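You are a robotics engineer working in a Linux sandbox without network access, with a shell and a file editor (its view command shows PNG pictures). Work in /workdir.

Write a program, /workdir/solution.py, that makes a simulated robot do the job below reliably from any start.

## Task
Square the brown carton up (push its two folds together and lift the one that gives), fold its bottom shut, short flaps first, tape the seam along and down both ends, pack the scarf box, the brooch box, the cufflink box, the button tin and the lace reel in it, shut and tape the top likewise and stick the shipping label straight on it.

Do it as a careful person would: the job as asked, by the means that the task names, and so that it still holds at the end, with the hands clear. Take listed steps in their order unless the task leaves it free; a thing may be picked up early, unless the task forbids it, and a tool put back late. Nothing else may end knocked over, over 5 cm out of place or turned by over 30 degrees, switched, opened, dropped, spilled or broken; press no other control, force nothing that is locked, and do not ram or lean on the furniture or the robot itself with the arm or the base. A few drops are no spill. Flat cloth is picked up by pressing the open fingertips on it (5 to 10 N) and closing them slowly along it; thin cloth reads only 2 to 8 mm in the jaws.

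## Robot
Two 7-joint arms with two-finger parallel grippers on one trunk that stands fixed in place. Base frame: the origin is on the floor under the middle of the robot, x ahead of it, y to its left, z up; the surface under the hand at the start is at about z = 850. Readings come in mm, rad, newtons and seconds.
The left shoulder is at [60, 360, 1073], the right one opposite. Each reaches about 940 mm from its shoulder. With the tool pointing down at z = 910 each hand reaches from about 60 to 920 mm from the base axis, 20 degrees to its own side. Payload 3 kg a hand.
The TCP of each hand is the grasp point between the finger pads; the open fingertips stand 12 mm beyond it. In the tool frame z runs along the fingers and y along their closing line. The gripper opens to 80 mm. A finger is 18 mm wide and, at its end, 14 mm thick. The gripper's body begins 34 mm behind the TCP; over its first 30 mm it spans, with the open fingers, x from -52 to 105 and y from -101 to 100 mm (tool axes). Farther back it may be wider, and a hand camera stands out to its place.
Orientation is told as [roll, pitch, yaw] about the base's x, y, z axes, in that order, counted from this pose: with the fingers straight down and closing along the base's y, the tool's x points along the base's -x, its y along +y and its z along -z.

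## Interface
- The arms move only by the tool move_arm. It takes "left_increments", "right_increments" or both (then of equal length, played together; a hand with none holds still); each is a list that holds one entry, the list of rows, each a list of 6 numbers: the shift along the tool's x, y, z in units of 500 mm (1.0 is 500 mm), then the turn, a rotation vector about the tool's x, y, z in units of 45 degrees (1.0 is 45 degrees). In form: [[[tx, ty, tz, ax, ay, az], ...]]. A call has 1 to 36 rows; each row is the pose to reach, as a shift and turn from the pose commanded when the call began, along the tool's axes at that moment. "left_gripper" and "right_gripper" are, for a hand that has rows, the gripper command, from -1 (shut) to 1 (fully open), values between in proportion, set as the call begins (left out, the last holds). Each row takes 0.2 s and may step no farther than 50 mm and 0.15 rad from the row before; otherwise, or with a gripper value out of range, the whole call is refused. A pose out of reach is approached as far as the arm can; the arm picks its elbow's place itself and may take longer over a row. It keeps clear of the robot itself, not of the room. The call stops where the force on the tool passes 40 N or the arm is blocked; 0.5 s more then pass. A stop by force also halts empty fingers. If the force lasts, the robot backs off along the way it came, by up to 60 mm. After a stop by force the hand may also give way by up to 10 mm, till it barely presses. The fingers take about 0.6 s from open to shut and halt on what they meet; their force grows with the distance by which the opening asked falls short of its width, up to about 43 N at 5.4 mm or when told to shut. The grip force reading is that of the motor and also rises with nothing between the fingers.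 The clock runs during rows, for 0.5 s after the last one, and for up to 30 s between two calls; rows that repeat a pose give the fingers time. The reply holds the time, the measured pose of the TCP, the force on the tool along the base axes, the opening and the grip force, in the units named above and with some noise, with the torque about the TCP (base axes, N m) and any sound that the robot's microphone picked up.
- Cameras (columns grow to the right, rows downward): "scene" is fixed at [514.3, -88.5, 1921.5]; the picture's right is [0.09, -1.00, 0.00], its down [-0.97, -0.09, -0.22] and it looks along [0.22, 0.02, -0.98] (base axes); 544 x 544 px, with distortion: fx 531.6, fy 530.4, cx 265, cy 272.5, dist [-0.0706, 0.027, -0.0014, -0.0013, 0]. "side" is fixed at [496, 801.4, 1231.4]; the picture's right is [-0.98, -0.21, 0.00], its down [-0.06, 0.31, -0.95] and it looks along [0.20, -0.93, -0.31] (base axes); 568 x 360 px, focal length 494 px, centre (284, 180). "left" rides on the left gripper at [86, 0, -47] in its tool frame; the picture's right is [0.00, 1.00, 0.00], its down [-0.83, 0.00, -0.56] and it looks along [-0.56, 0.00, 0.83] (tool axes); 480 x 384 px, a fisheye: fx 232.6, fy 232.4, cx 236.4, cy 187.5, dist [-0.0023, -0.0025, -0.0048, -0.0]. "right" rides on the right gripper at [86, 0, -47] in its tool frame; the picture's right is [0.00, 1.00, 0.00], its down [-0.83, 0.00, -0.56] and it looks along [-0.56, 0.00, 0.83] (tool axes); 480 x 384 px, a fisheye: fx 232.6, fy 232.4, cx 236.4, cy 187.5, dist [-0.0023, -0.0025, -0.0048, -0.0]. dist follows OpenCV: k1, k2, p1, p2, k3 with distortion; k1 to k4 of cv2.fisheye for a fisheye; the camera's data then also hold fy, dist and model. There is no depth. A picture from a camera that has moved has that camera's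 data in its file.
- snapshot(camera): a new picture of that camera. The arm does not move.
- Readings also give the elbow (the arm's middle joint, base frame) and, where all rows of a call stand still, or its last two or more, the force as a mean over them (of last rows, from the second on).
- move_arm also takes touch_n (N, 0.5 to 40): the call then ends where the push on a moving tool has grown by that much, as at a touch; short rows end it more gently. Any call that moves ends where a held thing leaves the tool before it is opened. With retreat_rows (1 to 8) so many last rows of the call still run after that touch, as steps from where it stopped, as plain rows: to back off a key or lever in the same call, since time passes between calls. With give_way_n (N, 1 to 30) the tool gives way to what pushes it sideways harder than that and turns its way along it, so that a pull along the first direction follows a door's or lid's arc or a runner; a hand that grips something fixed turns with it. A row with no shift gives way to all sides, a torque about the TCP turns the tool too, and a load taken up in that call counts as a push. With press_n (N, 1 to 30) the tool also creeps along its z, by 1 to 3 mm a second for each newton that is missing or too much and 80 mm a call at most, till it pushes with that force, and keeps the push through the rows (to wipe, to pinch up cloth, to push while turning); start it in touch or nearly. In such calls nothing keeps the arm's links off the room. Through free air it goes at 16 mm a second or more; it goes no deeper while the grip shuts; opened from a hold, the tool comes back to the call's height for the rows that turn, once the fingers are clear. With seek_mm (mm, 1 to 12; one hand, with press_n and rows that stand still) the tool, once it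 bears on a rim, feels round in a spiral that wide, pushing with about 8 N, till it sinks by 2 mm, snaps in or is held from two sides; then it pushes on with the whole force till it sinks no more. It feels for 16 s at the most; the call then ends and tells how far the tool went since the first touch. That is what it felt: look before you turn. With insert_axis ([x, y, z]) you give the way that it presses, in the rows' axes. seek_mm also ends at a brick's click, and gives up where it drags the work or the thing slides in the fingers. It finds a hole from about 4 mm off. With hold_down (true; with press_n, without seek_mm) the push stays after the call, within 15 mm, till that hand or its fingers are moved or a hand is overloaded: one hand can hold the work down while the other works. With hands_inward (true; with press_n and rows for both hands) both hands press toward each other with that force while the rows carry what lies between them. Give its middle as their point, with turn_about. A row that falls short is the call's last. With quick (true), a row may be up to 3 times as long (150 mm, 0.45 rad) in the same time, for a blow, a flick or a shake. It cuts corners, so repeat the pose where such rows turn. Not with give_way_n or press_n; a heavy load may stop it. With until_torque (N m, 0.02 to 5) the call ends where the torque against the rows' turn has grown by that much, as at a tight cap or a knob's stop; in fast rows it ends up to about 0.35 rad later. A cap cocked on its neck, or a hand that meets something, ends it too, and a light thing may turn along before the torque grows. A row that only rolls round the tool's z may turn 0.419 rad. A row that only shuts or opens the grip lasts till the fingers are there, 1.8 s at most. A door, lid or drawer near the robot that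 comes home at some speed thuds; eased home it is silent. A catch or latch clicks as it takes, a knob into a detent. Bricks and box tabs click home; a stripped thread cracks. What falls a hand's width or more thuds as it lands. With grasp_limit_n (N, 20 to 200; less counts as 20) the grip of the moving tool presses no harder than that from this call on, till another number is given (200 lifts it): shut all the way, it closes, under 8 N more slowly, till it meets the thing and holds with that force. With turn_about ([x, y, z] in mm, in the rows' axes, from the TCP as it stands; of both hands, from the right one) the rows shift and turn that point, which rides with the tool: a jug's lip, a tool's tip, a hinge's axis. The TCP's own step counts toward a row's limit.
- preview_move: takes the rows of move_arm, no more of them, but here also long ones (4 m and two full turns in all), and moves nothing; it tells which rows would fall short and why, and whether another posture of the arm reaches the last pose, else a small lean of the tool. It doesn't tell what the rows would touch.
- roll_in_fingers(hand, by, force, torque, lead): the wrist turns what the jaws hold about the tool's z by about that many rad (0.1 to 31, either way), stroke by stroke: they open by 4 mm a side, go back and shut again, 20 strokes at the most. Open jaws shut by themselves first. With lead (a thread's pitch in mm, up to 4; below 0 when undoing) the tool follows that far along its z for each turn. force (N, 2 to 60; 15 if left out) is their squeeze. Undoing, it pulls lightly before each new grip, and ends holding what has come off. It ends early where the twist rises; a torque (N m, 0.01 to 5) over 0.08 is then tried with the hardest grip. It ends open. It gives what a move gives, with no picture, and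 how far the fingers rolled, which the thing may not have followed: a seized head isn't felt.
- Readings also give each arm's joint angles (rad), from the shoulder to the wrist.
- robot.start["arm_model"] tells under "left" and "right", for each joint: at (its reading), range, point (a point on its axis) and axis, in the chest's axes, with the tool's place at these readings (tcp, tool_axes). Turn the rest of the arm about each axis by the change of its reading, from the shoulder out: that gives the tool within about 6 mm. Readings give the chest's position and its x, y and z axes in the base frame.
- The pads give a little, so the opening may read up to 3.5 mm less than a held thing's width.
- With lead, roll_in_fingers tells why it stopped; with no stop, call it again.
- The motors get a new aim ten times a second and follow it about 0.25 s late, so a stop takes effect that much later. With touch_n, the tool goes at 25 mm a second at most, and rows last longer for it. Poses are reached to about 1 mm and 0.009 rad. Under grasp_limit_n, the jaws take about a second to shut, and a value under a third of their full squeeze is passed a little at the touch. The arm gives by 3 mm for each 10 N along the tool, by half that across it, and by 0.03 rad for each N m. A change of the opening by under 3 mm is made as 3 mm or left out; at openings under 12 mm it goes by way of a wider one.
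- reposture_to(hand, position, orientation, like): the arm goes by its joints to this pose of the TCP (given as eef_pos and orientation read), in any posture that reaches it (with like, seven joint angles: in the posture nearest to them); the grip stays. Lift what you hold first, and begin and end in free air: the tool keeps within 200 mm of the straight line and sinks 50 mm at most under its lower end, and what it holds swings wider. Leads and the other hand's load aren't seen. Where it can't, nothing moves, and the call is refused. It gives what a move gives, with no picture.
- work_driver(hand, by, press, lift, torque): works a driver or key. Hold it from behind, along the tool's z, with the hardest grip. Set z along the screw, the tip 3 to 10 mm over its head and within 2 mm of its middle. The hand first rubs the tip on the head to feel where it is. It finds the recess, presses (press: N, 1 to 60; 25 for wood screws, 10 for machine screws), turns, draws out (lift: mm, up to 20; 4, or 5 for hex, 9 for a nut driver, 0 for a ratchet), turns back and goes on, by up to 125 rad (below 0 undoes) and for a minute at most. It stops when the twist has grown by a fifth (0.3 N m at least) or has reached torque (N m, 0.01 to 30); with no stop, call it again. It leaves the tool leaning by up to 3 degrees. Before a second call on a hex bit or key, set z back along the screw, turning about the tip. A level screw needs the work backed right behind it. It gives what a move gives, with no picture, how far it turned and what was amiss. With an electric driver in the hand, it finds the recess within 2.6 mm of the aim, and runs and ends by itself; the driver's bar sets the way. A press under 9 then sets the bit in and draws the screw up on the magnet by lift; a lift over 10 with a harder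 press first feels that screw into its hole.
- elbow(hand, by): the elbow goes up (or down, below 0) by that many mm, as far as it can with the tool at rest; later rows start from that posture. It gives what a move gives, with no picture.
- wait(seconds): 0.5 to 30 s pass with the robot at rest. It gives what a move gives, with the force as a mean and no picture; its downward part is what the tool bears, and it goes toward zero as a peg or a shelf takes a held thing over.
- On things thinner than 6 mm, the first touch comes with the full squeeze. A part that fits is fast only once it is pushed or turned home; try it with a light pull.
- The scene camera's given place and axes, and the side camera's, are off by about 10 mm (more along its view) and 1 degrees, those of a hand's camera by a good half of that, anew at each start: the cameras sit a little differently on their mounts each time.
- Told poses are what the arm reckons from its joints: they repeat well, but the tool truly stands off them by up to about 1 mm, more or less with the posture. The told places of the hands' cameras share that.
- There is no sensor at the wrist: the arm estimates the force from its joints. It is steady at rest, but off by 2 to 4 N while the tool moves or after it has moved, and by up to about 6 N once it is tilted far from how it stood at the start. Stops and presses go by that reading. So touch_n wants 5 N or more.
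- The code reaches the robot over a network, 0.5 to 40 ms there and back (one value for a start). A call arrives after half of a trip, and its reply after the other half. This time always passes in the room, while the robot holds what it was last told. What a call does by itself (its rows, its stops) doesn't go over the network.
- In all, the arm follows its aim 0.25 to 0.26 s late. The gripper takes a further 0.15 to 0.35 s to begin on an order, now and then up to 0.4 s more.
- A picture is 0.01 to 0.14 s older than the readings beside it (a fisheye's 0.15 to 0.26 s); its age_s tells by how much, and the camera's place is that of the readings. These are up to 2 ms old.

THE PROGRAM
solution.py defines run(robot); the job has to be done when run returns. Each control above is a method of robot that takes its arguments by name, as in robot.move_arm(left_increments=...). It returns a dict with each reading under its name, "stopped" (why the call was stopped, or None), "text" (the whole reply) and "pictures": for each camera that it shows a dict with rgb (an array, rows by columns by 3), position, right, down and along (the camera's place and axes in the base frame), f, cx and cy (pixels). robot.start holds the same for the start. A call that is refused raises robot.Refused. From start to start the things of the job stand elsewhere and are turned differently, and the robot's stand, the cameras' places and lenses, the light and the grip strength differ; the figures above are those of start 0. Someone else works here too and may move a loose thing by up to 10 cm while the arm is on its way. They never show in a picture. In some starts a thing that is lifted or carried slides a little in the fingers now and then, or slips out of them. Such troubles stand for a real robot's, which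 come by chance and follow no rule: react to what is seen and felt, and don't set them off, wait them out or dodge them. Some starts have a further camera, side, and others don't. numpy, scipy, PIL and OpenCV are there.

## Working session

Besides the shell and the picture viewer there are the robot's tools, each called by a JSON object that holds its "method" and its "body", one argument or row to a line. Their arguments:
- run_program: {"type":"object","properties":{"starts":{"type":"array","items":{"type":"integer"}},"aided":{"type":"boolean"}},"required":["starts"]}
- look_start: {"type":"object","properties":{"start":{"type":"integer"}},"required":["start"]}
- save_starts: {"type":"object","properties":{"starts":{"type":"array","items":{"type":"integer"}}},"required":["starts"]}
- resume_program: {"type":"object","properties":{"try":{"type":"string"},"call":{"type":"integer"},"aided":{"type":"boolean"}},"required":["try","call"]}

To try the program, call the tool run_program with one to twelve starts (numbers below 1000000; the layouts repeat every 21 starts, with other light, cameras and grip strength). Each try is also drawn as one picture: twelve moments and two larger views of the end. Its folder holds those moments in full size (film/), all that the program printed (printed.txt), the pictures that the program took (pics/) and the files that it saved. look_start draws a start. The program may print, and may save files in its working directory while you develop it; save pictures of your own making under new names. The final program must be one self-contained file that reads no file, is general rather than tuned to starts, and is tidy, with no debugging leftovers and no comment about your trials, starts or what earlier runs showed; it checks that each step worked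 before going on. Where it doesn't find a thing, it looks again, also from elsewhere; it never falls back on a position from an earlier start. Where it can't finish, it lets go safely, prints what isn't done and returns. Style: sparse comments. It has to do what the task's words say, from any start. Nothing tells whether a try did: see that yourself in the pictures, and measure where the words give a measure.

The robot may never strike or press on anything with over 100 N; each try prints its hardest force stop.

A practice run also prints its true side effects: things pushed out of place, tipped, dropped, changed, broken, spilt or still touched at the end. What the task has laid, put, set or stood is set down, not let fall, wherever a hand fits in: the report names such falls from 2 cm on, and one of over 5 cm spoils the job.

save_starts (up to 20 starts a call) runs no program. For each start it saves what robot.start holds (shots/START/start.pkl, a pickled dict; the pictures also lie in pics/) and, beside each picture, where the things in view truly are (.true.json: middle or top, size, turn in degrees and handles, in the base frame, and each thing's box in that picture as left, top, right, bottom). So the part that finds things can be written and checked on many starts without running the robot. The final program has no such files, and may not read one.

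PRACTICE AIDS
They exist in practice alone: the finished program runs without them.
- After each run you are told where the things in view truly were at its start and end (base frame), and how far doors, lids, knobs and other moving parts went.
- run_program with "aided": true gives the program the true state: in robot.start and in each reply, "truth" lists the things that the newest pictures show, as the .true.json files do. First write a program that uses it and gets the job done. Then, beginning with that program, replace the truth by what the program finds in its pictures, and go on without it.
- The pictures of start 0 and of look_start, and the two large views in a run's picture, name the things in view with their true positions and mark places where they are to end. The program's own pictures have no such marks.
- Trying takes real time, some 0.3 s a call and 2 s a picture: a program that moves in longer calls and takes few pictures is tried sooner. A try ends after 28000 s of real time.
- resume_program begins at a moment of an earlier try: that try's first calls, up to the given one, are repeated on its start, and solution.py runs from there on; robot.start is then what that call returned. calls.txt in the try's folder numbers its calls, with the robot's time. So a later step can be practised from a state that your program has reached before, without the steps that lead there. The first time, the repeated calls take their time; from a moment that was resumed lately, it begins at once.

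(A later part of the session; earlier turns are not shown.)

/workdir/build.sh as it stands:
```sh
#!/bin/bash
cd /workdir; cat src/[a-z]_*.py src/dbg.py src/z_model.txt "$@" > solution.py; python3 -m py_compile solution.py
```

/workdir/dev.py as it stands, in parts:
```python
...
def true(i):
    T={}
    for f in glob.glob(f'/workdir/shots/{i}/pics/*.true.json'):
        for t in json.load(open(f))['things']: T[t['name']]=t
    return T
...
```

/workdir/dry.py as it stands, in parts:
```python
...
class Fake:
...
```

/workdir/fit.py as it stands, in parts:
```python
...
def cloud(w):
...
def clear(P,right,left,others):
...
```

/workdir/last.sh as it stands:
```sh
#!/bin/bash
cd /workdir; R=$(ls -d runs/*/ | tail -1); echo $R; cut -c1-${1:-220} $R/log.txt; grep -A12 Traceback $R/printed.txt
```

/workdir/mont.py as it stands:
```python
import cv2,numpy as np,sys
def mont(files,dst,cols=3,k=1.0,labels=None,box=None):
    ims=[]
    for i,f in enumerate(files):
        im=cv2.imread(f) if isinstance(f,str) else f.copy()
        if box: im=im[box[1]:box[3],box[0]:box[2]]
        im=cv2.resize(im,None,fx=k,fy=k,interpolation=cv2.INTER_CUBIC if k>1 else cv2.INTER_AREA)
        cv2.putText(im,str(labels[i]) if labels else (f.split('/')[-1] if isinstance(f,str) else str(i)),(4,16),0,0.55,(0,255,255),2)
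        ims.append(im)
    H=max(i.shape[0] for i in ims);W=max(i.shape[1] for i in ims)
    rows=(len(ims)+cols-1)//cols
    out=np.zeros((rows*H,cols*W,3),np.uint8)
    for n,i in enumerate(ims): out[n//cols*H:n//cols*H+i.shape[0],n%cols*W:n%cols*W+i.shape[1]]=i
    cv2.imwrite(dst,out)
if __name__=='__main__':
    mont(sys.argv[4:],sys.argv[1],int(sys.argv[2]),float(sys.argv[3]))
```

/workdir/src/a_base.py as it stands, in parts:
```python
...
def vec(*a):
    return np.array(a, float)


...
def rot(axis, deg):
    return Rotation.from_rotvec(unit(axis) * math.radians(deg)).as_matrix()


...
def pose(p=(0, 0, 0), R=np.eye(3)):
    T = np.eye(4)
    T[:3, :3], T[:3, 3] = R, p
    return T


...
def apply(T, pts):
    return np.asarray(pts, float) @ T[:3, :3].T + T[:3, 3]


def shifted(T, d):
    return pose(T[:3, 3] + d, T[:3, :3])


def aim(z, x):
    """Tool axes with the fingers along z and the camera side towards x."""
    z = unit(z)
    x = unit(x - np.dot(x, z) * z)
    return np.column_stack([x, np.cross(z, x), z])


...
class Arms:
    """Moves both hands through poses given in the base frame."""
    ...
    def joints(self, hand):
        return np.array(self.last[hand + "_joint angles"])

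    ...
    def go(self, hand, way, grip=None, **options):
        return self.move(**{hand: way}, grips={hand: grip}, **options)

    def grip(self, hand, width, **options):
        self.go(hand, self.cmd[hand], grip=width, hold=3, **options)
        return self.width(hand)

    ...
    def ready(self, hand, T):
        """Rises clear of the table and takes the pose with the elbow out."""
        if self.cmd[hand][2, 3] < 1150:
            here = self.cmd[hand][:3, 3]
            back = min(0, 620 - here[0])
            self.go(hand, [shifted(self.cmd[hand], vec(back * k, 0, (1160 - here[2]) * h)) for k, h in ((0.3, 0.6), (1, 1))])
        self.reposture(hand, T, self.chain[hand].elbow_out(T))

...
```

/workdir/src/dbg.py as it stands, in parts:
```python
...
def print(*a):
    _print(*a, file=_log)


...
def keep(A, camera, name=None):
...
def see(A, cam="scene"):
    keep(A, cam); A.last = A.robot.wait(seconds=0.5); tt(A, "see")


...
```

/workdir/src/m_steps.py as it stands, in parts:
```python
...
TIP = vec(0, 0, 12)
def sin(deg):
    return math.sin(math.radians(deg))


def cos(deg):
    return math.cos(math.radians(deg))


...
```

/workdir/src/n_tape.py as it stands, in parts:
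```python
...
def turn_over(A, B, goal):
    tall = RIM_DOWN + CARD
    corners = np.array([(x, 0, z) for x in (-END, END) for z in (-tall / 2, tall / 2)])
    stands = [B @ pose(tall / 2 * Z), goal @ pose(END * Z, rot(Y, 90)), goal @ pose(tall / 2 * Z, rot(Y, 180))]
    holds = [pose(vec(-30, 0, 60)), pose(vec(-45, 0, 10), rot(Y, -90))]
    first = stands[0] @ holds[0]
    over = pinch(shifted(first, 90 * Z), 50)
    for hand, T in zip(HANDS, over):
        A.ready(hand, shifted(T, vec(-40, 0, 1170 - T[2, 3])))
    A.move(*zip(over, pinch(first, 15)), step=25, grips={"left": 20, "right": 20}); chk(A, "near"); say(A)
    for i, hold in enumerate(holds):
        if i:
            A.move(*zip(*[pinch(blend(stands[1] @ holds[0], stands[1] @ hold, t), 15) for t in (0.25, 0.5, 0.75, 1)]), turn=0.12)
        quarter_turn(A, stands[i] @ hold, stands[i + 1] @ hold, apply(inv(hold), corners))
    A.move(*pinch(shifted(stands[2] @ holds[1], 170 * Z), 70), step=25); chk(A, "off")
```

```bash
cd /workdir && ./last.sh 260; ls runs/050_start2; python3 mont.py v/a.png 2 1 start0/pics/000_scene.png shots/2/pics/000_scene.png
```

```text
runs/050_start2/
[near] t=312.0 | l [ 700   73 1000] e1.0/0.00 F[ 2.7 -2.8  0.5] w19.6 | r [ 645 -134 1001] e1.1/0.01 F[-3.2  5.6 -1.9] w19.9
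       wall=88 b[L90 R90 F90 B90] t[- - F1 B1] at [705.5 -39.6 976.4] yaw -15.0 v[   0    0 -100]
[ 0.   0.6  0.1  1.7  1.6  1.4 -0.8] [ 0.   0.3  0.1  2.3  2.1  1.2 -1.1]
[pinch] t=313.7 | l [697  60 999] e6.5/0.01 F[5.9 6.6 1.9] w19.6 | r [ 650 -120 1000] e4.2/0.00 F[-5.1 -3.4 -0.8] w19.8
       wall=88 b[L90 R90 F90 B90] t[- - F1 B1] at [706.7 -39.  976.4] yaw -14.9 v[   0    0 -100]
[turned] t=318.9 | l [ 786   27 1013] e5.9/0.01 F[ 5.8  6.3 -0.9] w19.8 | r [ 726 -148 1012] e5.5/0.00 F[-6.2 -2.7 -2.3] w19.9
       wall=88 b[L90 R90 F90 B90] t[L-0 - F1 B1] at [734.3 -52.5 979.4] yaw 44.8 v[-94  33   0]
[down] t=320.4 | l [786  28 999] e6.4/0.01 F[4.  4.9 6. ] w19.8 | r [ 726 -148  997] e5.4/0.00 F[-6.2 -3.  -0.4] w19.9
       wall=88 b[L90 R90 F90 B90] t[L-0 - F1 B1] at [734.1 -52.3 965. ] yaw 71.5 v[-95  33   0]
[0.1 1.3 0.2 0.4 1.1 1.6 1.3] [-0.   0.5  0.1  1.9  1.7  1.   0.8]
FAILED ['main:734', 'turn_over:594', 'quarter_turn:578', 'move:134'] left hand out of reach, approached as far as the arm can: row 2 (row 2: the arm is stretched; short by 5.0 mm and 0.0 rad)
[fail] t=321.6 | l [787  31 996] e0.0/0.00 F[ 2.4 -3.6  1.9] w19.6 | r [ 721 -155  998] e7.0/0.00 F[-2.5  6.6 -3.5] w19.9 // left hand out of reach, approached as far as the arm can: row 2 (row 2: the arm is stretched; short by 5.0 mm and 0.0 rad)
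[0.1 1.4 0.3 0.4 1.  1.6 1.4] [-0.   0.5  0.1  1.9  1.7  1.   0.8]
      see wall=88 b[L90 - F90 B90] t[L-0 - F1 B1] at [732.9 -53.3 963.5] yaw 69.7 v[-94  34   0]
calls.txt
film
film.png
log.txt
p01_scene.pkl
p01_scene.png
pics
printed.txt
solution.py
```

View /workdir/v/a.png

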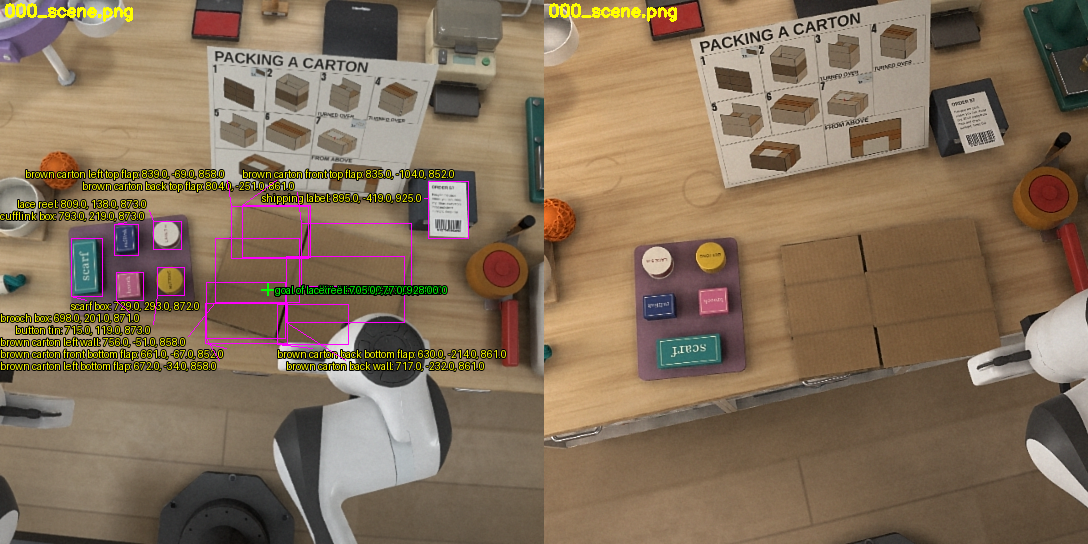

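```bash
cd /workdir && python3 - <<'E'
import re
s=open('src/n_tape.py').read()
s=s.replace('''    holds = [pose(vec(-30, 0, 60)), pose(vec(-45, 0, 10), rot(Y, -90))]''','''    holds = [pose(vec(-30, 0, 50)), pose(vec(-35, 0, 12), rot(Y, -90))]''')
open('src/n_tape.py','w').write(s)
E
cat > t3.py <<'E'
exec(open('dev.py').read()); exec(open('dry.py').read())
for c,yaw in (((705,-39),-3),((705,-39),5),((650,-60),0)):
    print(c,yaw)
    B=pose(vec(*c,850),rot(Z,-16))
    A=Arms(Fake([[1.6,0.4,-1.,2.1,0.7,0.,-0.2],[0,0.7,0.2,1.1,1.5,1,1.2]])); Fake.near=20
    chk=lambda A,t:print(t,A.joints("left").round(1),A.joints("right").round(1))
    turn_over(A,B,pose(vec(*c,850),rot(Z,yaw)))
E
python3 t3.py
```

```text
(705, -39) -3
near [ 0.   0.7  0.1  1.7  1.6  1.4 -0.8] [ 0.   0.3  0.1  2.3  2.2  1.2 -1.1]
pinch [ 0.1  0.7  0.1  1.7  1.6  1.4 -0.8] [ 0.   0.3  0.2  2.2  2.2  1.2 -1.1]
turned [0.2 0.8 0.  1.4 1.4 1.3 1. ] [-0.   0.6  0.1  1.6  1.4  1.3  1. ]
down [0.2 0.8 0.  1.4 1.4 1.3 1. ] [-0.   0.7  0.1  1.6  1.4  1.3  0.9]
pinch [ 0.1  0.6  0.1  1.8  1.8  1.2 -0.9] [-0.1  0.5  0.2  1.9  1.8  1.2 -0.9]
turned [0.1 0.8 0.1 1.4 1.4 1.3 0.9] [-0.   0.7  0.1  1.6  1.4  1.2  0.8]
down [0.1 0.8 0.1 1.4 1.4 1.3 0.9] [-0.   0.7  0.1  1.6  1.4  1.2  0.8]
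off [0.1 0.6 0.  1.5 1.3 1.4 1.1] [-0.1  0.5  0.1  1.7  1.3  1.4  1.1]
(705, -39) 5
near [ 0.   0.7  0.1  1.7  1.6  1.4 -0.8] [ 0.   0.3  0.1  2.3  2.2  1.2 -1.1]
pinch [ 0.1  0.7  0.1  1.7  1.6  1.4 -0.8] [ 0.   0.3  0.2  2.2  2.2  1.2 -1.1]
turned [0.2 0.6 0.1 1.6 1.5 1.2 1. ] [0.  0.8 0.1 1.4 1.3 1.4 1. ]
down [0.2 0.7 0.1 1.6 1.5 1.2 1. ] [0.  0.8 0.1 1.4 1.3 1.4 1. ]
pinch [ 0.1  0.5  0.1  1.9  2.   1.1 -1. ] [-0.1  0.6  0.2  1.8  1.7  1.3 -0.8]
turned [0.1 0.7 0.1 1.6 1.5 1.1 0.9] [-0.   0.8  0.1  1.4  1.3  1.4  0.9]
down [0.1 0.7 0.1 1.6 1.5 1.1 0.8] [-0.   0.8  0.1  1.4  1.3  1.4  0.9]
off [0.1 0.4 0.  1.7 1.4 1.3 1.1] [-0.1  0.6  0.1  1.4  1.2  1.6  1.1]
(650, -60) 0
near [ 0.   0.6  0.2  1.9  1.6  1.4 -0.9] [ 0.   0.2  0.1  2.5  2.2  1.3 -1.2]
pinch [ 0.1  0.6  0.2  1.9  1.7  1.4 -0.9] [ 0.   0.2  0.1  2.4  2.2  1.2 -1.2]
turned [0.1 0.6 0.1 1.7 1.5 1.2 0.9] [-0.   0.5  0.1  1.8  1.4  1.3  0.9]
down [0.1 0.6 0.1 1.7 1.5 1.2 0.9] [-0.   0.5  0.1  1.8  1.4  1.3  0.9]
pinch [ 0.1  0.5  0.2  2.   2.   1.2 -1. ] [-0.1  0.4  0.1  2.1  1.8  1.3 -1. ]
turned [0.1 0.6 0.2 1.7 1.5 1.1 0.8] [-0.   0.6  0.1  1.8  1.4  1.3  0.8]
down [0.1 0.7 0.2 1.7 1.5 1.1 0.8] [-0.   0.6  0.1  1.8  1.4  1.3  0.7]
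off [0.  0.4 0.1 1.8 1.4 1.3 1. ] [-0.1  0.4  0.   1.8  1.3  1.5  1. ]
```

```bash
cd /workdir && cat > exp/e23.py <<'E'


def main(A):
    B, goal = pose(vec(705.5, -39.6, 850), rot(Z, -15)), pose(vec(700, -40, 850), rot(Z, 0))
    turn_over(A, B, goal); see(A)
E
./build.sh exp/e23.py
```

```text
(no output)
```

{"method": "resume_program", "body": {
  "try": "048_start2",
  "call": 151,
  "aided": true
}}

```text
start 2: the program ran to its end; ended at 337 s after 16 calls; force stops 0; side effects: none; picture: runs/051_start2/film.png
truly, at the start (base frame, mm): brown carton middle [715.0, -15.0, 852.0], turned -95.0 degrees; scarf box middle [686.0, 278.0, 872.0], turned 83.0 degrees; brown carton inside top [671.0, -11.0, 928.0], turned -95.0 degrees; brooch box middle [765.0, 220.0, 871.0], turned 83.0 degrees; cufflink box middle [776.0, 315.0, 873.0], turned 83.0 degrees; button tin middle [847.0, 210.0, 873.0], turned 83.0 degrees; lace reel middle [859.0, 305.0, 873.0], turned 83.0 degrees; shipping label middle [984.0, -318.0, 925.0], turned -89.0 degrees; brown carton back bottom flap middle [615.0, -157.0, 861.0], turned to 0.0 degrees (shut 90.0, open 0.0); brown carton right bottom flap middle [616.0, -192.0, 854.0], turned to -0.0 degrees (shut 90.0, open 0.0); brown carton back wall middle [703.0, -164.0, 861.0], turned to 178.0 degrees (shut 90.0, open 0.0); brown carton right wall middle [701.0, -199.0, 854.0], turned to 2.0 degrees (shut 90.0, open 0.0); brown carton front bottom flap middle [627.0, -8.0, 852.0], turned to 0.0 degrees (shut 90.0, open 0.0); brown carton left bottom flap middle [633.0, 27.0, 858.0], turned to 0.0 degrees (shut 90.0, open 0.0); brown carton back top flap middle [792.0, -171.0, 861.0], turned to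 0.0 degrees (shut 90.0, open 0.0); brown carton left wall middle [718.0, 20.0, 858.0], turned to 2.0 degrees (shut 90.0, open 0.0)
truly, at the end (base frame, mm): brown carton middle [700.0, -116.0, 902.0], turned 178.0 degrees; scarf box middle [686.0, 278.0, 872.0], turned 83.0 degrees; brown carton inside top [702.0, -40.0, 858.0], turned 178.0 degrees; brooch box middle [765.0, 220.0, 871.0], turned 83.0 degrees; cufflink box middle [776.0, 315.0, 873.0], turned 83.0 degrees; button tin middle [847.0, 210.0, 873.0], turned 83.0 degrees; lace reel middle [859.0, 305.0, 873.0], turned 83.0 degrees; shipping label middle [984.0, -318.0, 925.0], turned -89.0 degrees; brown carton back top flap middle [700.0, 37.0, 991.0], turned to 0.7 degrees (shut 90.0, open 0.0); brown carton front top flap middle [700.0, -116.0, 991.0], turned to 0.9 degrees (shut 90.0, open 0.0); brown carton left top flap middle [812.0, -43.0, 987.0], turned to 0.0 degrees (shut 90.0, open 0.0); brown carton back wall middle [700.0, 37.0, 902.0], turned to 91.5 degrees (shut 90.0, open 0.0); brown carton right top flap middle [588.0, -37.0, 987.0], turned to 0.0 degrees (shut 90.0, open 0.0); brown carton left wall middle [812.0, -43.0, 902.0], turned to 88.5 degrees (shut 90.0, open 0.0); brown carton back bottom flap middle [699.0, -1.0, 852.0], turned to 90.2 degrees (shut 90.0, open 0.0); brown carton front bottom flap middle [701.0, -78.0, 852.0], turned to 90.2 degrees (shut 90.0, open 0.0)
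truly, parts that move: brown carton back bottom flap turns from 90 (shut) to 0 (open) degrees: 0 at the start, 0 to 90.3 on the way, 90.2 at the end; brown carton right bottom flap turns from 90 (shut) to 0 (open) degrees: -0 at the start, -0 to 90 on the way, 89.9 at the end; brown carton back wall turns from 90 (shut) to 0 (open) degrees: 178 at the start, 91.5 to 178 on the way, 91.5 at the end; brown carton right wall turns from 90 (shut) to 0 (open) degrees: 2 at the start, 2 to 88.5 on the way, 88.5 at the end; brown carton front bottom flap turns from 90 (shut) to 0 (open) degrees: 0 at the start, 0 to 90.3 on the way, 90.2 at the end; brown carton left bottom flap turns from 90 (shut) to 0 (open) degrees: 0 at the start, 0 to 90 on the way, 89.9 at the end; brown carton back top flap turns from 90 (shut) to 0 (open) degrees: 0 at the start, 0 to 0.7 on the way, 0.7 at the end; brown carton left wall turns from 90 (shut) to 0 (open) degrees: 2 at the start, 2 to 88.5 on the way, 88.5 at the end
```

```bash
cd /workdir && ./last.sh 200
```

```text
runs/051_start2/
[near] t=312.0 | l [701  73 990] e0.5/0.01 F[ 2.8 -3.1  0.6] w19.6 | r [ 646 -135  990] e0.6/0.00 F[-3.2  5.4 -1.6] w19.9
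       wall=88 b[L90 R90 F90 B90] t[- - F1 B1] at [705.5 -39.6 976.4] yaw -15.0 v[   0    0 -100]
[ 0.   0.7  0.1  1.7  1.6  1.4 -0.8] [ 0.   0.3  0.1  2.3  2.1  1.2 -1.1]
[pinch] t=313.7 | l [698  59 989] e6.5/0.01 F[5.8 6.2 1.5] w19.6 | r [ 651 -120  991] e4.6/0.01 F[-5.9 -2.6 -0.9] w19.9
       wall=88 b[L90 R90 F90 B90] t[- - F1 B1] at [706.9 -39.1 976.4] yaw -15.0 v[   0    0 -100]
[turned] t=318.4 | l [ 751   53 1012] e5.3/0.01 F[0.7 5.7 1.7] w19.8 | r [ 751 -133 1012] e5.3/0.01 F[-2.  -2.1 -2.5] w19.9
       wall=88 b[L90 R90 F90 B90] t[L-0 - F1 B1] at [737.  -40.3 979.4] yaw -133.4 v[-100    1    1]
[down] t=319.7 | l [752  52 998] e5.3/0.01 F[0.8 5.4 4. ] w19.8 | r [ 752 -133  997] e5.9/0.01 F[-1.7 -2.4 -2.3] w19.9
       wall=88 b[L90 R90 F90 B90] t[L-0 - F1 B1] at [737.9 -40.5 965.5] yaw 80.9 v[-100    1    0]
[0.1 0.7 0.1 1.5 1.4 1.2 1. ] [-0.   0.7  0.1  1.5  1.4  1.3  1. ]
[pinch] t=326.4 | l [710  53 998] e6.0/0.01 F[0.3 6.2 1.8] w19.2 | r [ 710 -132 1000] e5.4/0.01 F[-1.2 -2.6 -2.4] w19.9
       wall=88 b[L90 R90 F90 B90] t[L0 - F1 B1] at [737.5 -39.2 964.1] yaw 90.8 v[-100    1    0]
[turned] t=331.1 | l [736  52 946] e4.8/0.01 F[-0.3  4.   0. ] w19.8 | r [ 737 -134  947] e6.5/0.01 F[-1.5 -1.5 -2.6] w20.1
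       wall=88 b[L90 R90 F90 B90] t[L0 - F1 B1] at [702.1 -40.4 918.2] yaw 178.6 v[ -3   1 100]
[down] t=332.4 | l [736  53 931] e5.3/0.01 F[0.2 3.9 1.7] w19.8 | r [ 737 -133  932] e6.1/0.01 F[-0.9 -2.5 -2.6] w20.1
       wall=88 b[L90 R90 F90 B90] t[L0 - F1 B1] at [701.5 -40.1 903.9] yaw 178.7 v[ -1   1 100]
[0.1 0.8 0.1 1.5 1.5 1.2 0.9] [-0.   0.8  0.1  1.6  1.4  1.3  0.8]
[off] t=335.6 | l [ 735  123 1102] e0.7/0.00 F[ 1.6 -4.  -0.5] w19.6 | r [ 735 -203 1102] e0.6/0.01 F[-2.4  5.3 -3.4] w19.9
       wall=88 b[- - F90 B90] t[L0 - F1 B1] at [700.  -39.7 902.3] yaw 178.5 v[  0   0 100]
      see wall=88 b[- - F90 B90] t[L0 R0 F1 B1] at [700.  -39.7 902.3] yaw 178.5 v[  0   0 100]
```

```bash
cd /workdir; tail -3 runs/051_start2/calls.txt | cut -c1-150; cat fit.py; cat > t4.py <<'E'
exec(open('dev.py').read())
for i in range(21):
    T=true(i); s=f"{i:2d} "
    for n in ("scarf box","brooch box","cufflink box","button tin","lace reel"):
        t=T.get(n)
        if not t: s+=" --- "; continue
        c=t["centre"]; s+=f"| {c[0]:.0f},{c[1]:.0f} y{t['yaw']:.0f} d{np.hypot(c[0]-60,c[1]-360):.0f} "
    print(s)
print({k:v for k,v in true(0)["scarf box"].items()}); print(true(0)["brown carton inside"])
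E
python3 t4.py
```

```text
165 335.6 s move_arm
166 335.6 s snapshot
167 336.7 s wait
exec(open('dev.py').read()); exec(open('dry.py').read())
import itertools
def cloud(w):
    out=[]
    for b in hand_boxes(w)[:3]+hand_boxes(w)[4:]:
        g=[np.linspace(lo,hi,max(2,int((hi-lo)/6)+1)) for lo,hi in b]
        P=np.stack(np.meshgrid(*g),-1).reshape(-1,3); bb=np.array(b,float)
        out.append(P[((np.abs(P-bb[:,0])<1e-6)|(np.abs(P-bb[:,1])<1e-6)).sum(1)>=2])
    a=np.radians(np.arange(0,360,20))
    out+= [np.column_stack([44*np.cos(a),44*np.sin(a),0*a-z]) for z in range(105,220,12)]
    return np.vstack(out)
def clear(P,right,left,others):
    x,y,z=P.T; h=z-RIM_UP
    d=[np.where(np.abs(x)>35,z-7,z-3.5)]
    d.append(np.where((np.abs(y)<80),np.maximum(110-np.abs(x),z-176),99))
    for s,a in ((1,left),(-1,right)):
        u=s*y-75
        wall=np.where(h<0,-u,99)
        along=u*sin(a)+h*cos(a); nrm=-u*cos(a)+h*sin(a)
        flap=np.where(along<0,np.where(h<0,99,np.hypot(u,h)),np.maximum(nrm,along-75))
        d+=[wall,flap]
    for b in others:
        b=np.array(b,float); e=np.maximum(b[:,0]-P,P-b[:,1]); d.append(np.linalg.norm(np.maximum(e,0),axis=1)+np.minimum(e.max(1),0))
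    d=np.array(d).min(1); return d.min(), d.argmin()
def search(name,w,hgt,base,xs,ys,rolls,right,others,fall=15,off=(0,),deep=11):
    C=cloud(w+8); res=[]
    for rho,tau,x,y,o in itertools.product(rolls,range(5,40,3),xs,ys,off):
        Rg=aim(vec(0,-sin(tau),-cos(tau)),-Y); Ri=rot(Y,-rho)
        com=vec(x,y,base+hgt/2+fall)
        low=com[2]-hgt/2*cos(rho)-w/2*abs(sin(rho))
        if low<base-3.5: continue
        T=pose(com,Ri)@pose(vec(0,-o,hgt/2-deep)-Rg@TIP,Rg)
        c,k=clear(apply(T,C),right,34,others); res.append((round(c,1),k,rho,tau,x,y,o,T[:3,3].round()))
    res.sort(key=lambda r:-r[0]); print(name,right,*res[:2],sep='\n   ')
for right in (45,80):
    search('scarf',50,28,5.5,range(36,56,2),range(-18,1,6),(20,25,30),right,[],off=(0,12))
    S=[((20,70),(-70,45),(0,35))]
    search('brooch',45,26,5.5,range(-40,-26,2),(-42,),(-15,-20,-25),right,S,off=(0,-12))
    search('cuff',40,30,5.5,range(-40,-26,2),(12,),(-15,-20,-25),right,S,off=(0,15))
    search('tin',52,30,34,(0,4),(-42,),(0,),right,S,fall=2)
    search('reel',52,30,34,(0,4),(12,16),(0,),right,S,fall=2)
 0 | 729,293 y11 d672 | 698,201 y11 d658 | 793,219 y11 d746 | 715,119 y11 d698 | 809,138 y11 d781 
 1 | 646,304 y36 d589 | 657,207 y36 d616 | 735,264 y36 d682 | 706,140 y36 d682 | 784,197 y36 d742 
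 2 | 686,278 y83 d631 | 765,220 y83 d719 | 776,315 y83 d717 | 847,210 y83 d801 | 859,305 y83 d801 
 3 | 782,151 y-132 d752 | 751,243 y-132 d701 | 686,172 y-132 d654 | 689,299 y-132 d632 | 625,227 y-132 d580 
 4 | 742,366 y-17 d682 | 671,300 y-17 d614 | 763,271 y-17 d709 | 646,221 y-17 d602 | 738,192 y-17 d699 
 5 | 768,333 y-44 d709 | 674,305 y-44 d616 | 744,239 y-44 d695 | 617,245 y-44 d569 | 686,179 y-44 d652 
 6 | 711,286 y16 d655 | 687,191 y16 d649 | 780,217 y16 d734 | 710,111 y16 d696 | 802,137 y16 d775 
 7 | 653,274 y89 d599 | 737,225 y89 d690 | 739,321 y89 d680 | 820,223 y89 d772 | 822,319 y89 d763 
 8 | 885,260 y-90 d831 | 800,308 y-90 d742 | 800,212 y-90 d755 | 717,308 y-90 d659 | 717,212 y-90 d673 
 9 | 885,260 y-90 d831 | 800,308 y-90 d742 | 800,212 y-90 d755 | 717,308 y-90 d659 | 717,212 y-90 d673 
10 | 885,260 y-90 d831 | 800,308 y-90 d742 | 800,212 y-90 d755 | 717,308 y-90 d659 | 717,212 y-90 d673 
11 | 708,193 y163 d669 | 778,261 y163 d725 | 687,288 y163 d631 | 803,340 y163 d743 | 711,368 y163 d651 
12 | 840,250 y-87 d788 | 752,293 y-87 d695 | 758,197 y-87 d717 | 669,288 y-87 d613 | 675,193 y-87 d637 
13 | 645,240 y100 d597 | 737,207 y100 d694 | 720,302 y100 d663 | 818,221 y100 d771 | 802,316 y100 d743 
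14 | 742,167 y-165 d709 | 766,261 y-165 d713 | 674,236 y-165 d626 | 744,341 y-165 d684 | 652,316 y-165 d594 
15 | 885,310 y-90 d827 | 800,358 y-90 d740 | 800,262 y-90 d746 | 717,358 y-90 d657 | 717,262 y-90 d664 
16 | 614,379 y85 d554 | 695,325 y85 d636 | 703,420 y85 d646 | 778,318 y85 d719 | 786,414 y85 d728 
17 | 638,273 y83 d585 | 716,214 y83 d672 | 728,310 y83 d670 | 798,204 y83 d754 | 810,299 y83 d752 
18 | 698,203 y169 d657 | 762,277 y169 d707 | 667,295 y169 d610 | 777,358 y169 d717 | 683,377 y169 d623 
19 | 691,403 y21 d632 | 677,307 y21 d619 | 767,341 y21 d707 | 707,229 y21 d660 | 797,264 y21 d743 
20 | 794,205 y-110 d750 | 730,279 y-110 d675 | 698,188 y-110 d661 | 652,307 y-110 d594 | 620,216 y-110 d578 
{'name': 'scarf box', 'centre': [729.0, 293.0, 872.0], 'size': [110.0, 50.0, 28.0], 'yaw': 11.0, 'tilt': 0, 'foot_top_z': [858.0, 886.0], 'box': [240, 204, 273, 251]}
{'name': 'brown carton inside', 'top': [705.0, -77.0, 928.0], 'size': [208.0, 138.0], 'yaw': -102.0}
```

```bash
cd /workdir && sed -i '/^for right in (45,80)/,$d' fit.py && cat > t5.py <<'E'
exec(open('fit.py').read())
for right in (34,55,80):
  for deep in (14,20):
    print("right",right,"deep",deep)
    for name,w,hgt,base,y,offs in (("scarf",50,28,3.5,0,(0,15,25)),("l2",45,26,31.5,-27,(0,)),("l2",40,30,31.5,27,(0,)),("l3",52,30,57.5,-27,(0,)),("l3",52,30,61.5,27,(0,))):
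        C=cloud(w+14); s=f"  {name} y{y}: "
        for o in offs:
          for tau in (0,10,15,20,25,30,35):
            Rg=aim(vec(0,-sin(tau),-cos(tau)),-Y)
            T=pose(vec(0,y,base+hgt/2+2))@pose(vec(0,-o,hgt/2-deep)-Rg@TIP,Rg)
            P=apply(T,C); P=P[(np.abs(P[:,0])<95)]
            s+=f"{min(9,clear(P,right,34,[])[0]):3.0f}"
          s+=" |"
        print(s)
E
python3 t5.py
```

```text
right 34 deep 14
  scarf y0: -41-25-16 -6-12-22-35 |-57-38-31-17 -6 -8-20 |-65-48-41-25-14 -3-12 |
  l2 y-27: -62-33-23-12 -1  9  4 |
  l2 y27:  -6-14-21-26-33-41-49 |
  l3 y-27: -25-11 -6  5  9  9  9 |
  l3 y27:   9  0 -6-12-17-24-33 |
right 34 deep 20
  scarf y0: -40-24-18 -9-14-28-42 |-57-41-31-24 -9-13-27 |-69-49-41-34-17 -7-17 |
  l2 y-27: -62-36-26-15 -5  6  1 |
  l2 y27:  -9-15-22-29-36-44-49 |
  l3 y-27: -28-15 -9  1  9  9  9 |
  l3 y27:   8 -3 -9-15-22-27-37 |
right 55 deep 14
  scarf y0: -43-23-16 -6-12-22-35 |-50-38-31 -9  1 -8-20 |-60-48-41-15 -4  0-12 |
  l2 y-27: -62-16 -5  5  9  9  4 |
  l2 y27:  -4-14-21-26-33-41-49 |
  l3 y-27:  -9  9  9  9  9  9  9 |
  l3 y27:   9  0 -6-12-17-24-33 |
right 55 deep 20
  scarf y0: -48-27-16 -9-14-28-42 |-54-38-31-24 -3-13-27 |-60-48-41-34 -9 -3-17 |
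  l2 y-27: -62-21-10  1  9  9  1 |
  l2 y27:  -8-15-22-29-36-44-49 |
  l3 y-27: -14  4  9  9  9  9  9 |
  l3 y27:   9 -3 -9-15-22-27-37 |
right 80 deep 14
  scarf y0: -35-23-16 -6-12-22-35 |-50-38-31 -5  2 -8-20 |-60-48-41-15  1  0-12 |
  l2 y-27: -62  7  9  9  9  9  4 |
  l2 y27:  -4-14-21-26-33-41-49 |
  l3 y-27:   9  9  9  9  9  9  9 |
  l3 y27:   9  0 -6-12-17-24-33 |
right 80 deep 20
  scarf y0: -40-23-16 -9-14-28-42 |-50-38-31-24  0-13-27 |-60-48-41-34 -7 -3-17 |
  l2 y-27: -62  1  7  9  9  9  1 |
  l2 y27:  -8-15-22-29-36-44-49 |
  l3 y-27:   9  9  9  9  9  9  9 |
  l3 y27:   9 -3 -9-15-22-27-37 |
```

```bash
cd /workdir && cat > exp/e24.py <<'E'


def main(A):
    B = pose(vec(700, -39.7, 850), rot(Z, -1.5))
    A.go("right", shifted(A.cmd["right"], vec(-150, -100, 60)))
    R = rot(Z, 83 - 90) @ aim(-Z, -Y)
    T = pose(vec(765, 220, 884 - 18 + 12), R)
    A.ready("left", shifted(T, vec(-100, 0, 280)))
    A.go("left", shifted(T, 60 * Z), grip=70)
    A.go("left", T, step=15, hold=1); chk(A, "at", ["left"])
    A.grip("left", 0, grasp_limit_n=20); chk(A, "grip", ["left"]); print(A.last["left_grasp_force"])
    over = B @ pose(vec(0, 0, 152), aim(-Z, -Y))
    A.go("left", [shifted(T, 200 * Z), shifted(over, 80 * Z), over], step=30, hold=1); chk(A, "over", ["left"])
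    keep(A, "left"); keep(A, "side")
    A.grip("left", 70); chk(A, "open", ["left"])
    keep(A, "left")
    A.go("left", shifted(over, vec(-50, 200, 100)))
    see(A)
E
./build.sh exp/e24.py
```

```text
(no output)
```

{"method": "resume_program", "body": {
  "try": "051_start2",
  "call": 167,
  "aided": true
}}

```text
start 2: the program ran to its end; ended at 357 s after 14 calls; force stops 0; side effects: pc brooch was dropped, not set down; brooch box was let fall 13 cm into its place; picture: runs/052_start2/film.png
truly, at the start (base frame, mm): brown carton middle [715.0, -15.0, 852.0], turned -95.0 degrees; scarf box middle [686.0, 278.0, 872.0], turned 83.0 degrees; brown carton inside top [671.0, -11.0, 928.0], turned -95.0 degrees; brooch box middle [765.0, 220.0, 871.0], turned 83.0 degrees; cufflink box middle [776.0, 315.0, 873.0], turned 83.0 degrees; button tin middle [847.0, 210.0, 873.0], turned 83.0 degrees; lace reel middle [859.0, 305.0, 873.0], turned 83.0 degrees; shipping label middle [984.0, -318.0, 925.0], turned -89.0 degrees; brown carton back bottom flap middle [615.0, -157.0, 861.0], turned to 0.0 degrees (shut 90.0, open 0.0); brown carton right bottom flap middle [616.0, -192.0, 854.0], turned to -0.0 degrees (shut 90.0, open 0.0); brown carton back wall middle [703.0, -164.0, 861.0], turned to 178.0 degrees (shut 90.0, open 0.0); brown carton right wall middle [701.0, -199.0, 854.0], turned to 2.0 degrees (shut 90.0, open 0.0); brown carton front bottom flap middle [627.0, -8.0, 852.0], turned to 0.0 degrees (shut 90.0, open 0.0); brown carton left bottom flap middle [633.0, 27.0, 858.0], turned to 0.0 degrees (shut 90.0, open 0.0); brown carton back top flap middle [792.0, -171.0, 861.0], turned to 0.0 degrees (shut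 90.0, open 0.0); brown carton left wall middle [718.0, 20.0, 858.0], turned to 2.0 degrees (shut 90.0, open 0.0)
truly, at the end (base frame, mm): brown carton middle [699.0, -102.0, 902.0], turned 179.0 degrees; scarf box middle [686.0, 278.0, 872.0], turned 83.0 degrees; brown carton inside top [701.0, -25.0, 858.0], turned 179.0 degrees; brooch box middle [698.0, -26.0, 867.0], turned 89.0 degrees; cufflink box middle [776.0, 315.0, 873.0], turned 83.0 degrees; button tin middle [847.0, 210.0, 873.0], turned 83.0 degrees; lace reel middle [859.0, 305.0, 873.0], turned 83.0 degrees; shipping label middle [984.0, -318.0, 925.0], turned -89.0 degrees; brown carton back top flap middle [699.0, 52.0, 991.0], turned to -0.8 degrees (shut 90.0, open 0.0); brown carton right top flap middle [587.0, -23.0, 987.0], turned to 0.0 degrees (shut 90.0, open 0.0); brown carton back wall middle [699.0, 52.0, 902.0], turned to 91.5 degrees (shut 90.0, open 0.0); brown carton left top flap middle [811.0, -28.0, 987.0], turned to 0.0 degrees (shut 90.0, open 0.0); brown carton right wall middle [587.0, -22.0, 902.0], turned to 88.5 degrees (shut 90.0, open 0.0); brown carton front top flap middle [699.0, -101.0, 991.0], turned to 0.9 degrees (shut 90.0, open 0.0); brown carton back bottom flap middle [698.0, 14.0, 852.0], turned to 90.2 degrees (shut 90.0, open 0.0); order board middle [770.0, 267.0, 854.0], turned 83.0 degrees
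truly, parts that move: brown carton back bottom flap turns from 90 (shut) to 0 (open) degrees: 0 at the start, 0 to 90.3 on the way, 90.2 at the end; brown carton right bottom flap turns from 90 (shut) to 0 (open) degrees: -0 at the start, -0 to 90 on the way, 89.9 at the end; brown carton back wall turns from 90 (shut) to 0 (open) degrees: 178 at the start, 91.5 to 178 on the way, 91.5 at the end; brown carton right wall turns from 90 (shut) to 0 (open) degrees: 2 at the start, 2 to 88.5 on the way, 88.5 at the end; brown carton front bottom flap turns from 90 (shut) to 0 (open) degrees: 0 at the start, 0 to 90.3 on the way, 90.2 at the end; brown carton left bottom flap turns from 90 (shut) to 0 (open) degrees: 0 at the start, 0 to 90 on the way, 89.9 at the end; brown carton back top flap turns from 90 (shut) to 0 (open) degrees: 0 at the start, -0.8 to 0.7 on the way, -0.8 at the end; brown carton left wall turns from 90 (shut) to 0 (open) degrees: 2 at the start, 2 to 88.5 on the way, 88.5 at the end
```

```bash
cd /workdir && ./last.sh 200; python3 mont.py v/a.png 3 1 $(ls -d runs/* | tail -1)/p0[123]*.png
```

```text
runs/052_start2/
[at] t=345.8 | l [764 220 877] e1.8/0.01 F[ 0.8 -0.2  0.8] w69.7
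       wall=88 b[L90 - - B90] t[L0 - F1 B1] at [700.1 -39.8 902.3] yaw 178.4 v[  0   0 100]
[grip] t=348.3 | l [764 220 878] e1.5/0.00 F[-0.4  0.5  0.7] w44.3
       wall=88 b[L90 - - B90] t[L0 - F1 B1] at [700.1 -39.8 902.3] yaw 178.4 v[  0   0 100]
18.4
[over] t=352.8 | l [ 699  -40 1002] e0.6/0.01 F[-0.2 -0.6 -0.3] w44.3
       wall=88 b[- R90 F90 B90] t[L0 - F1 B1] at [700.  -39.7 902.3] yaw 178.5 v[  0   0 100]
[open] t=354.6 | l [ 699  -40 1002] e0.6/0.00 F[-0.5 -0.8  0.6] w70.1 // heard: thud
       wall=88 b[- - F90 B90] t[L0 R0 F1 B1] at [700.  -39.7 902.3] yaw 178.5 v[  0   0 100]
      see wall=88 b[- - - B90] t[L0 R0 F1 B-1] at [699.  -25.2 902.3] yaw 178.7 v[  0   0 100]
```

View /workdir/v/a.png

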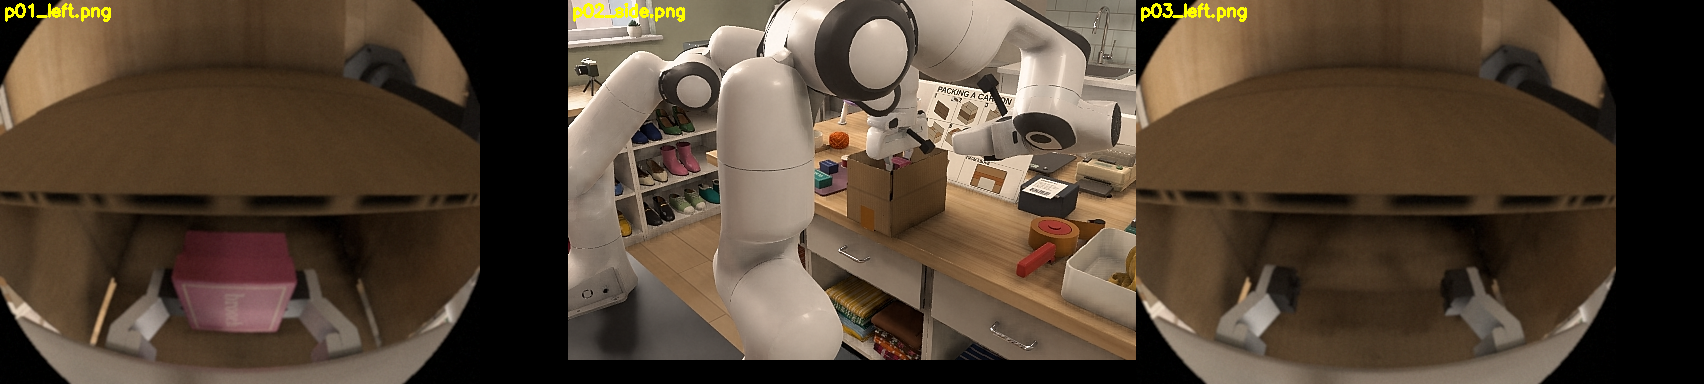

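```bash
cd /workdir; cat > t5.py <<'E'
exec(open('fit.py').read())
for fall in (2,10):
    print("fall",fall)
    for name,w,hgt,base,y,offs,deep in (("scarf",50,28,3.5,-14,(0,8,16),15),("brooch",45,26,31.5,-43,(0,-8),16),("cuff",40,30,31.5,14,(0,10),16),("tin",52,30,57.5,-43,(0,),20),("reel",52,30,61.5,14,(0,),20)):
        C=cloud(w+14); s=f"  {name:7s}: "
        for o in offs:
          for tau in (0,5,10,15,20,25,28,31,35):
            Rg=aim(vec(0,-sin(tau),-cos(tau)),-Y)
            T=pose(vec(0,y,base+hgt/2+fall))@pose(vec(0,-o,hgt/2-deep)-Rg@TIP,Rg)
            P=apply(T,C); P=P[(np.abs(P[:,0])<85)&(P[:,2]>base+hgt)]
            s+=f"{min(20,clear(P,72,34,[])[0]):3.0f}"
          s+=" |"
        print(s)
E
python3 t5.py
```

```text
fall 2
  scarf  : -49-44-37-30 -4  0 -5-12-21 |-57-52-45-38-12  2  2 -5-15 |-65-60-53-46-20 -2  2  2 -9 |
  brooch : -78-15 -7  3 11 17 20 20 16 |-70-14 -5  5 14 20 20 17 10 |
  cuff   : -21  4 -2 -7-14-23-26-32-36 |-31  1  8  2 -4-13-16-22-27 |
  tin    :  -1  7 17 20 20 20 20 20 20 |
  reel   :  18 14  7  1 -4-10-13-18-24 |
fall 10
  scarf  : -49-44-37-11  4  2 -2 -9-17 |-57-52-45-19  2  8  5 -1-11 |-65-60-53-27 -1  5  9  6 -4 |
  brooch : -14 -9  0 10 19 20 20 20 20 |-14 -8  3 13 20 20 20 17 13 |
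  cuff   :   1  4  0 -5-11-17-23-29-36 | -2  8  9  4 -1 -9-13-19-26 |
  tin    :   6 15 20 20 20 20 20 20 20 |
  reel   :  20 18 12  6  0 -5-10-12-16 |
```

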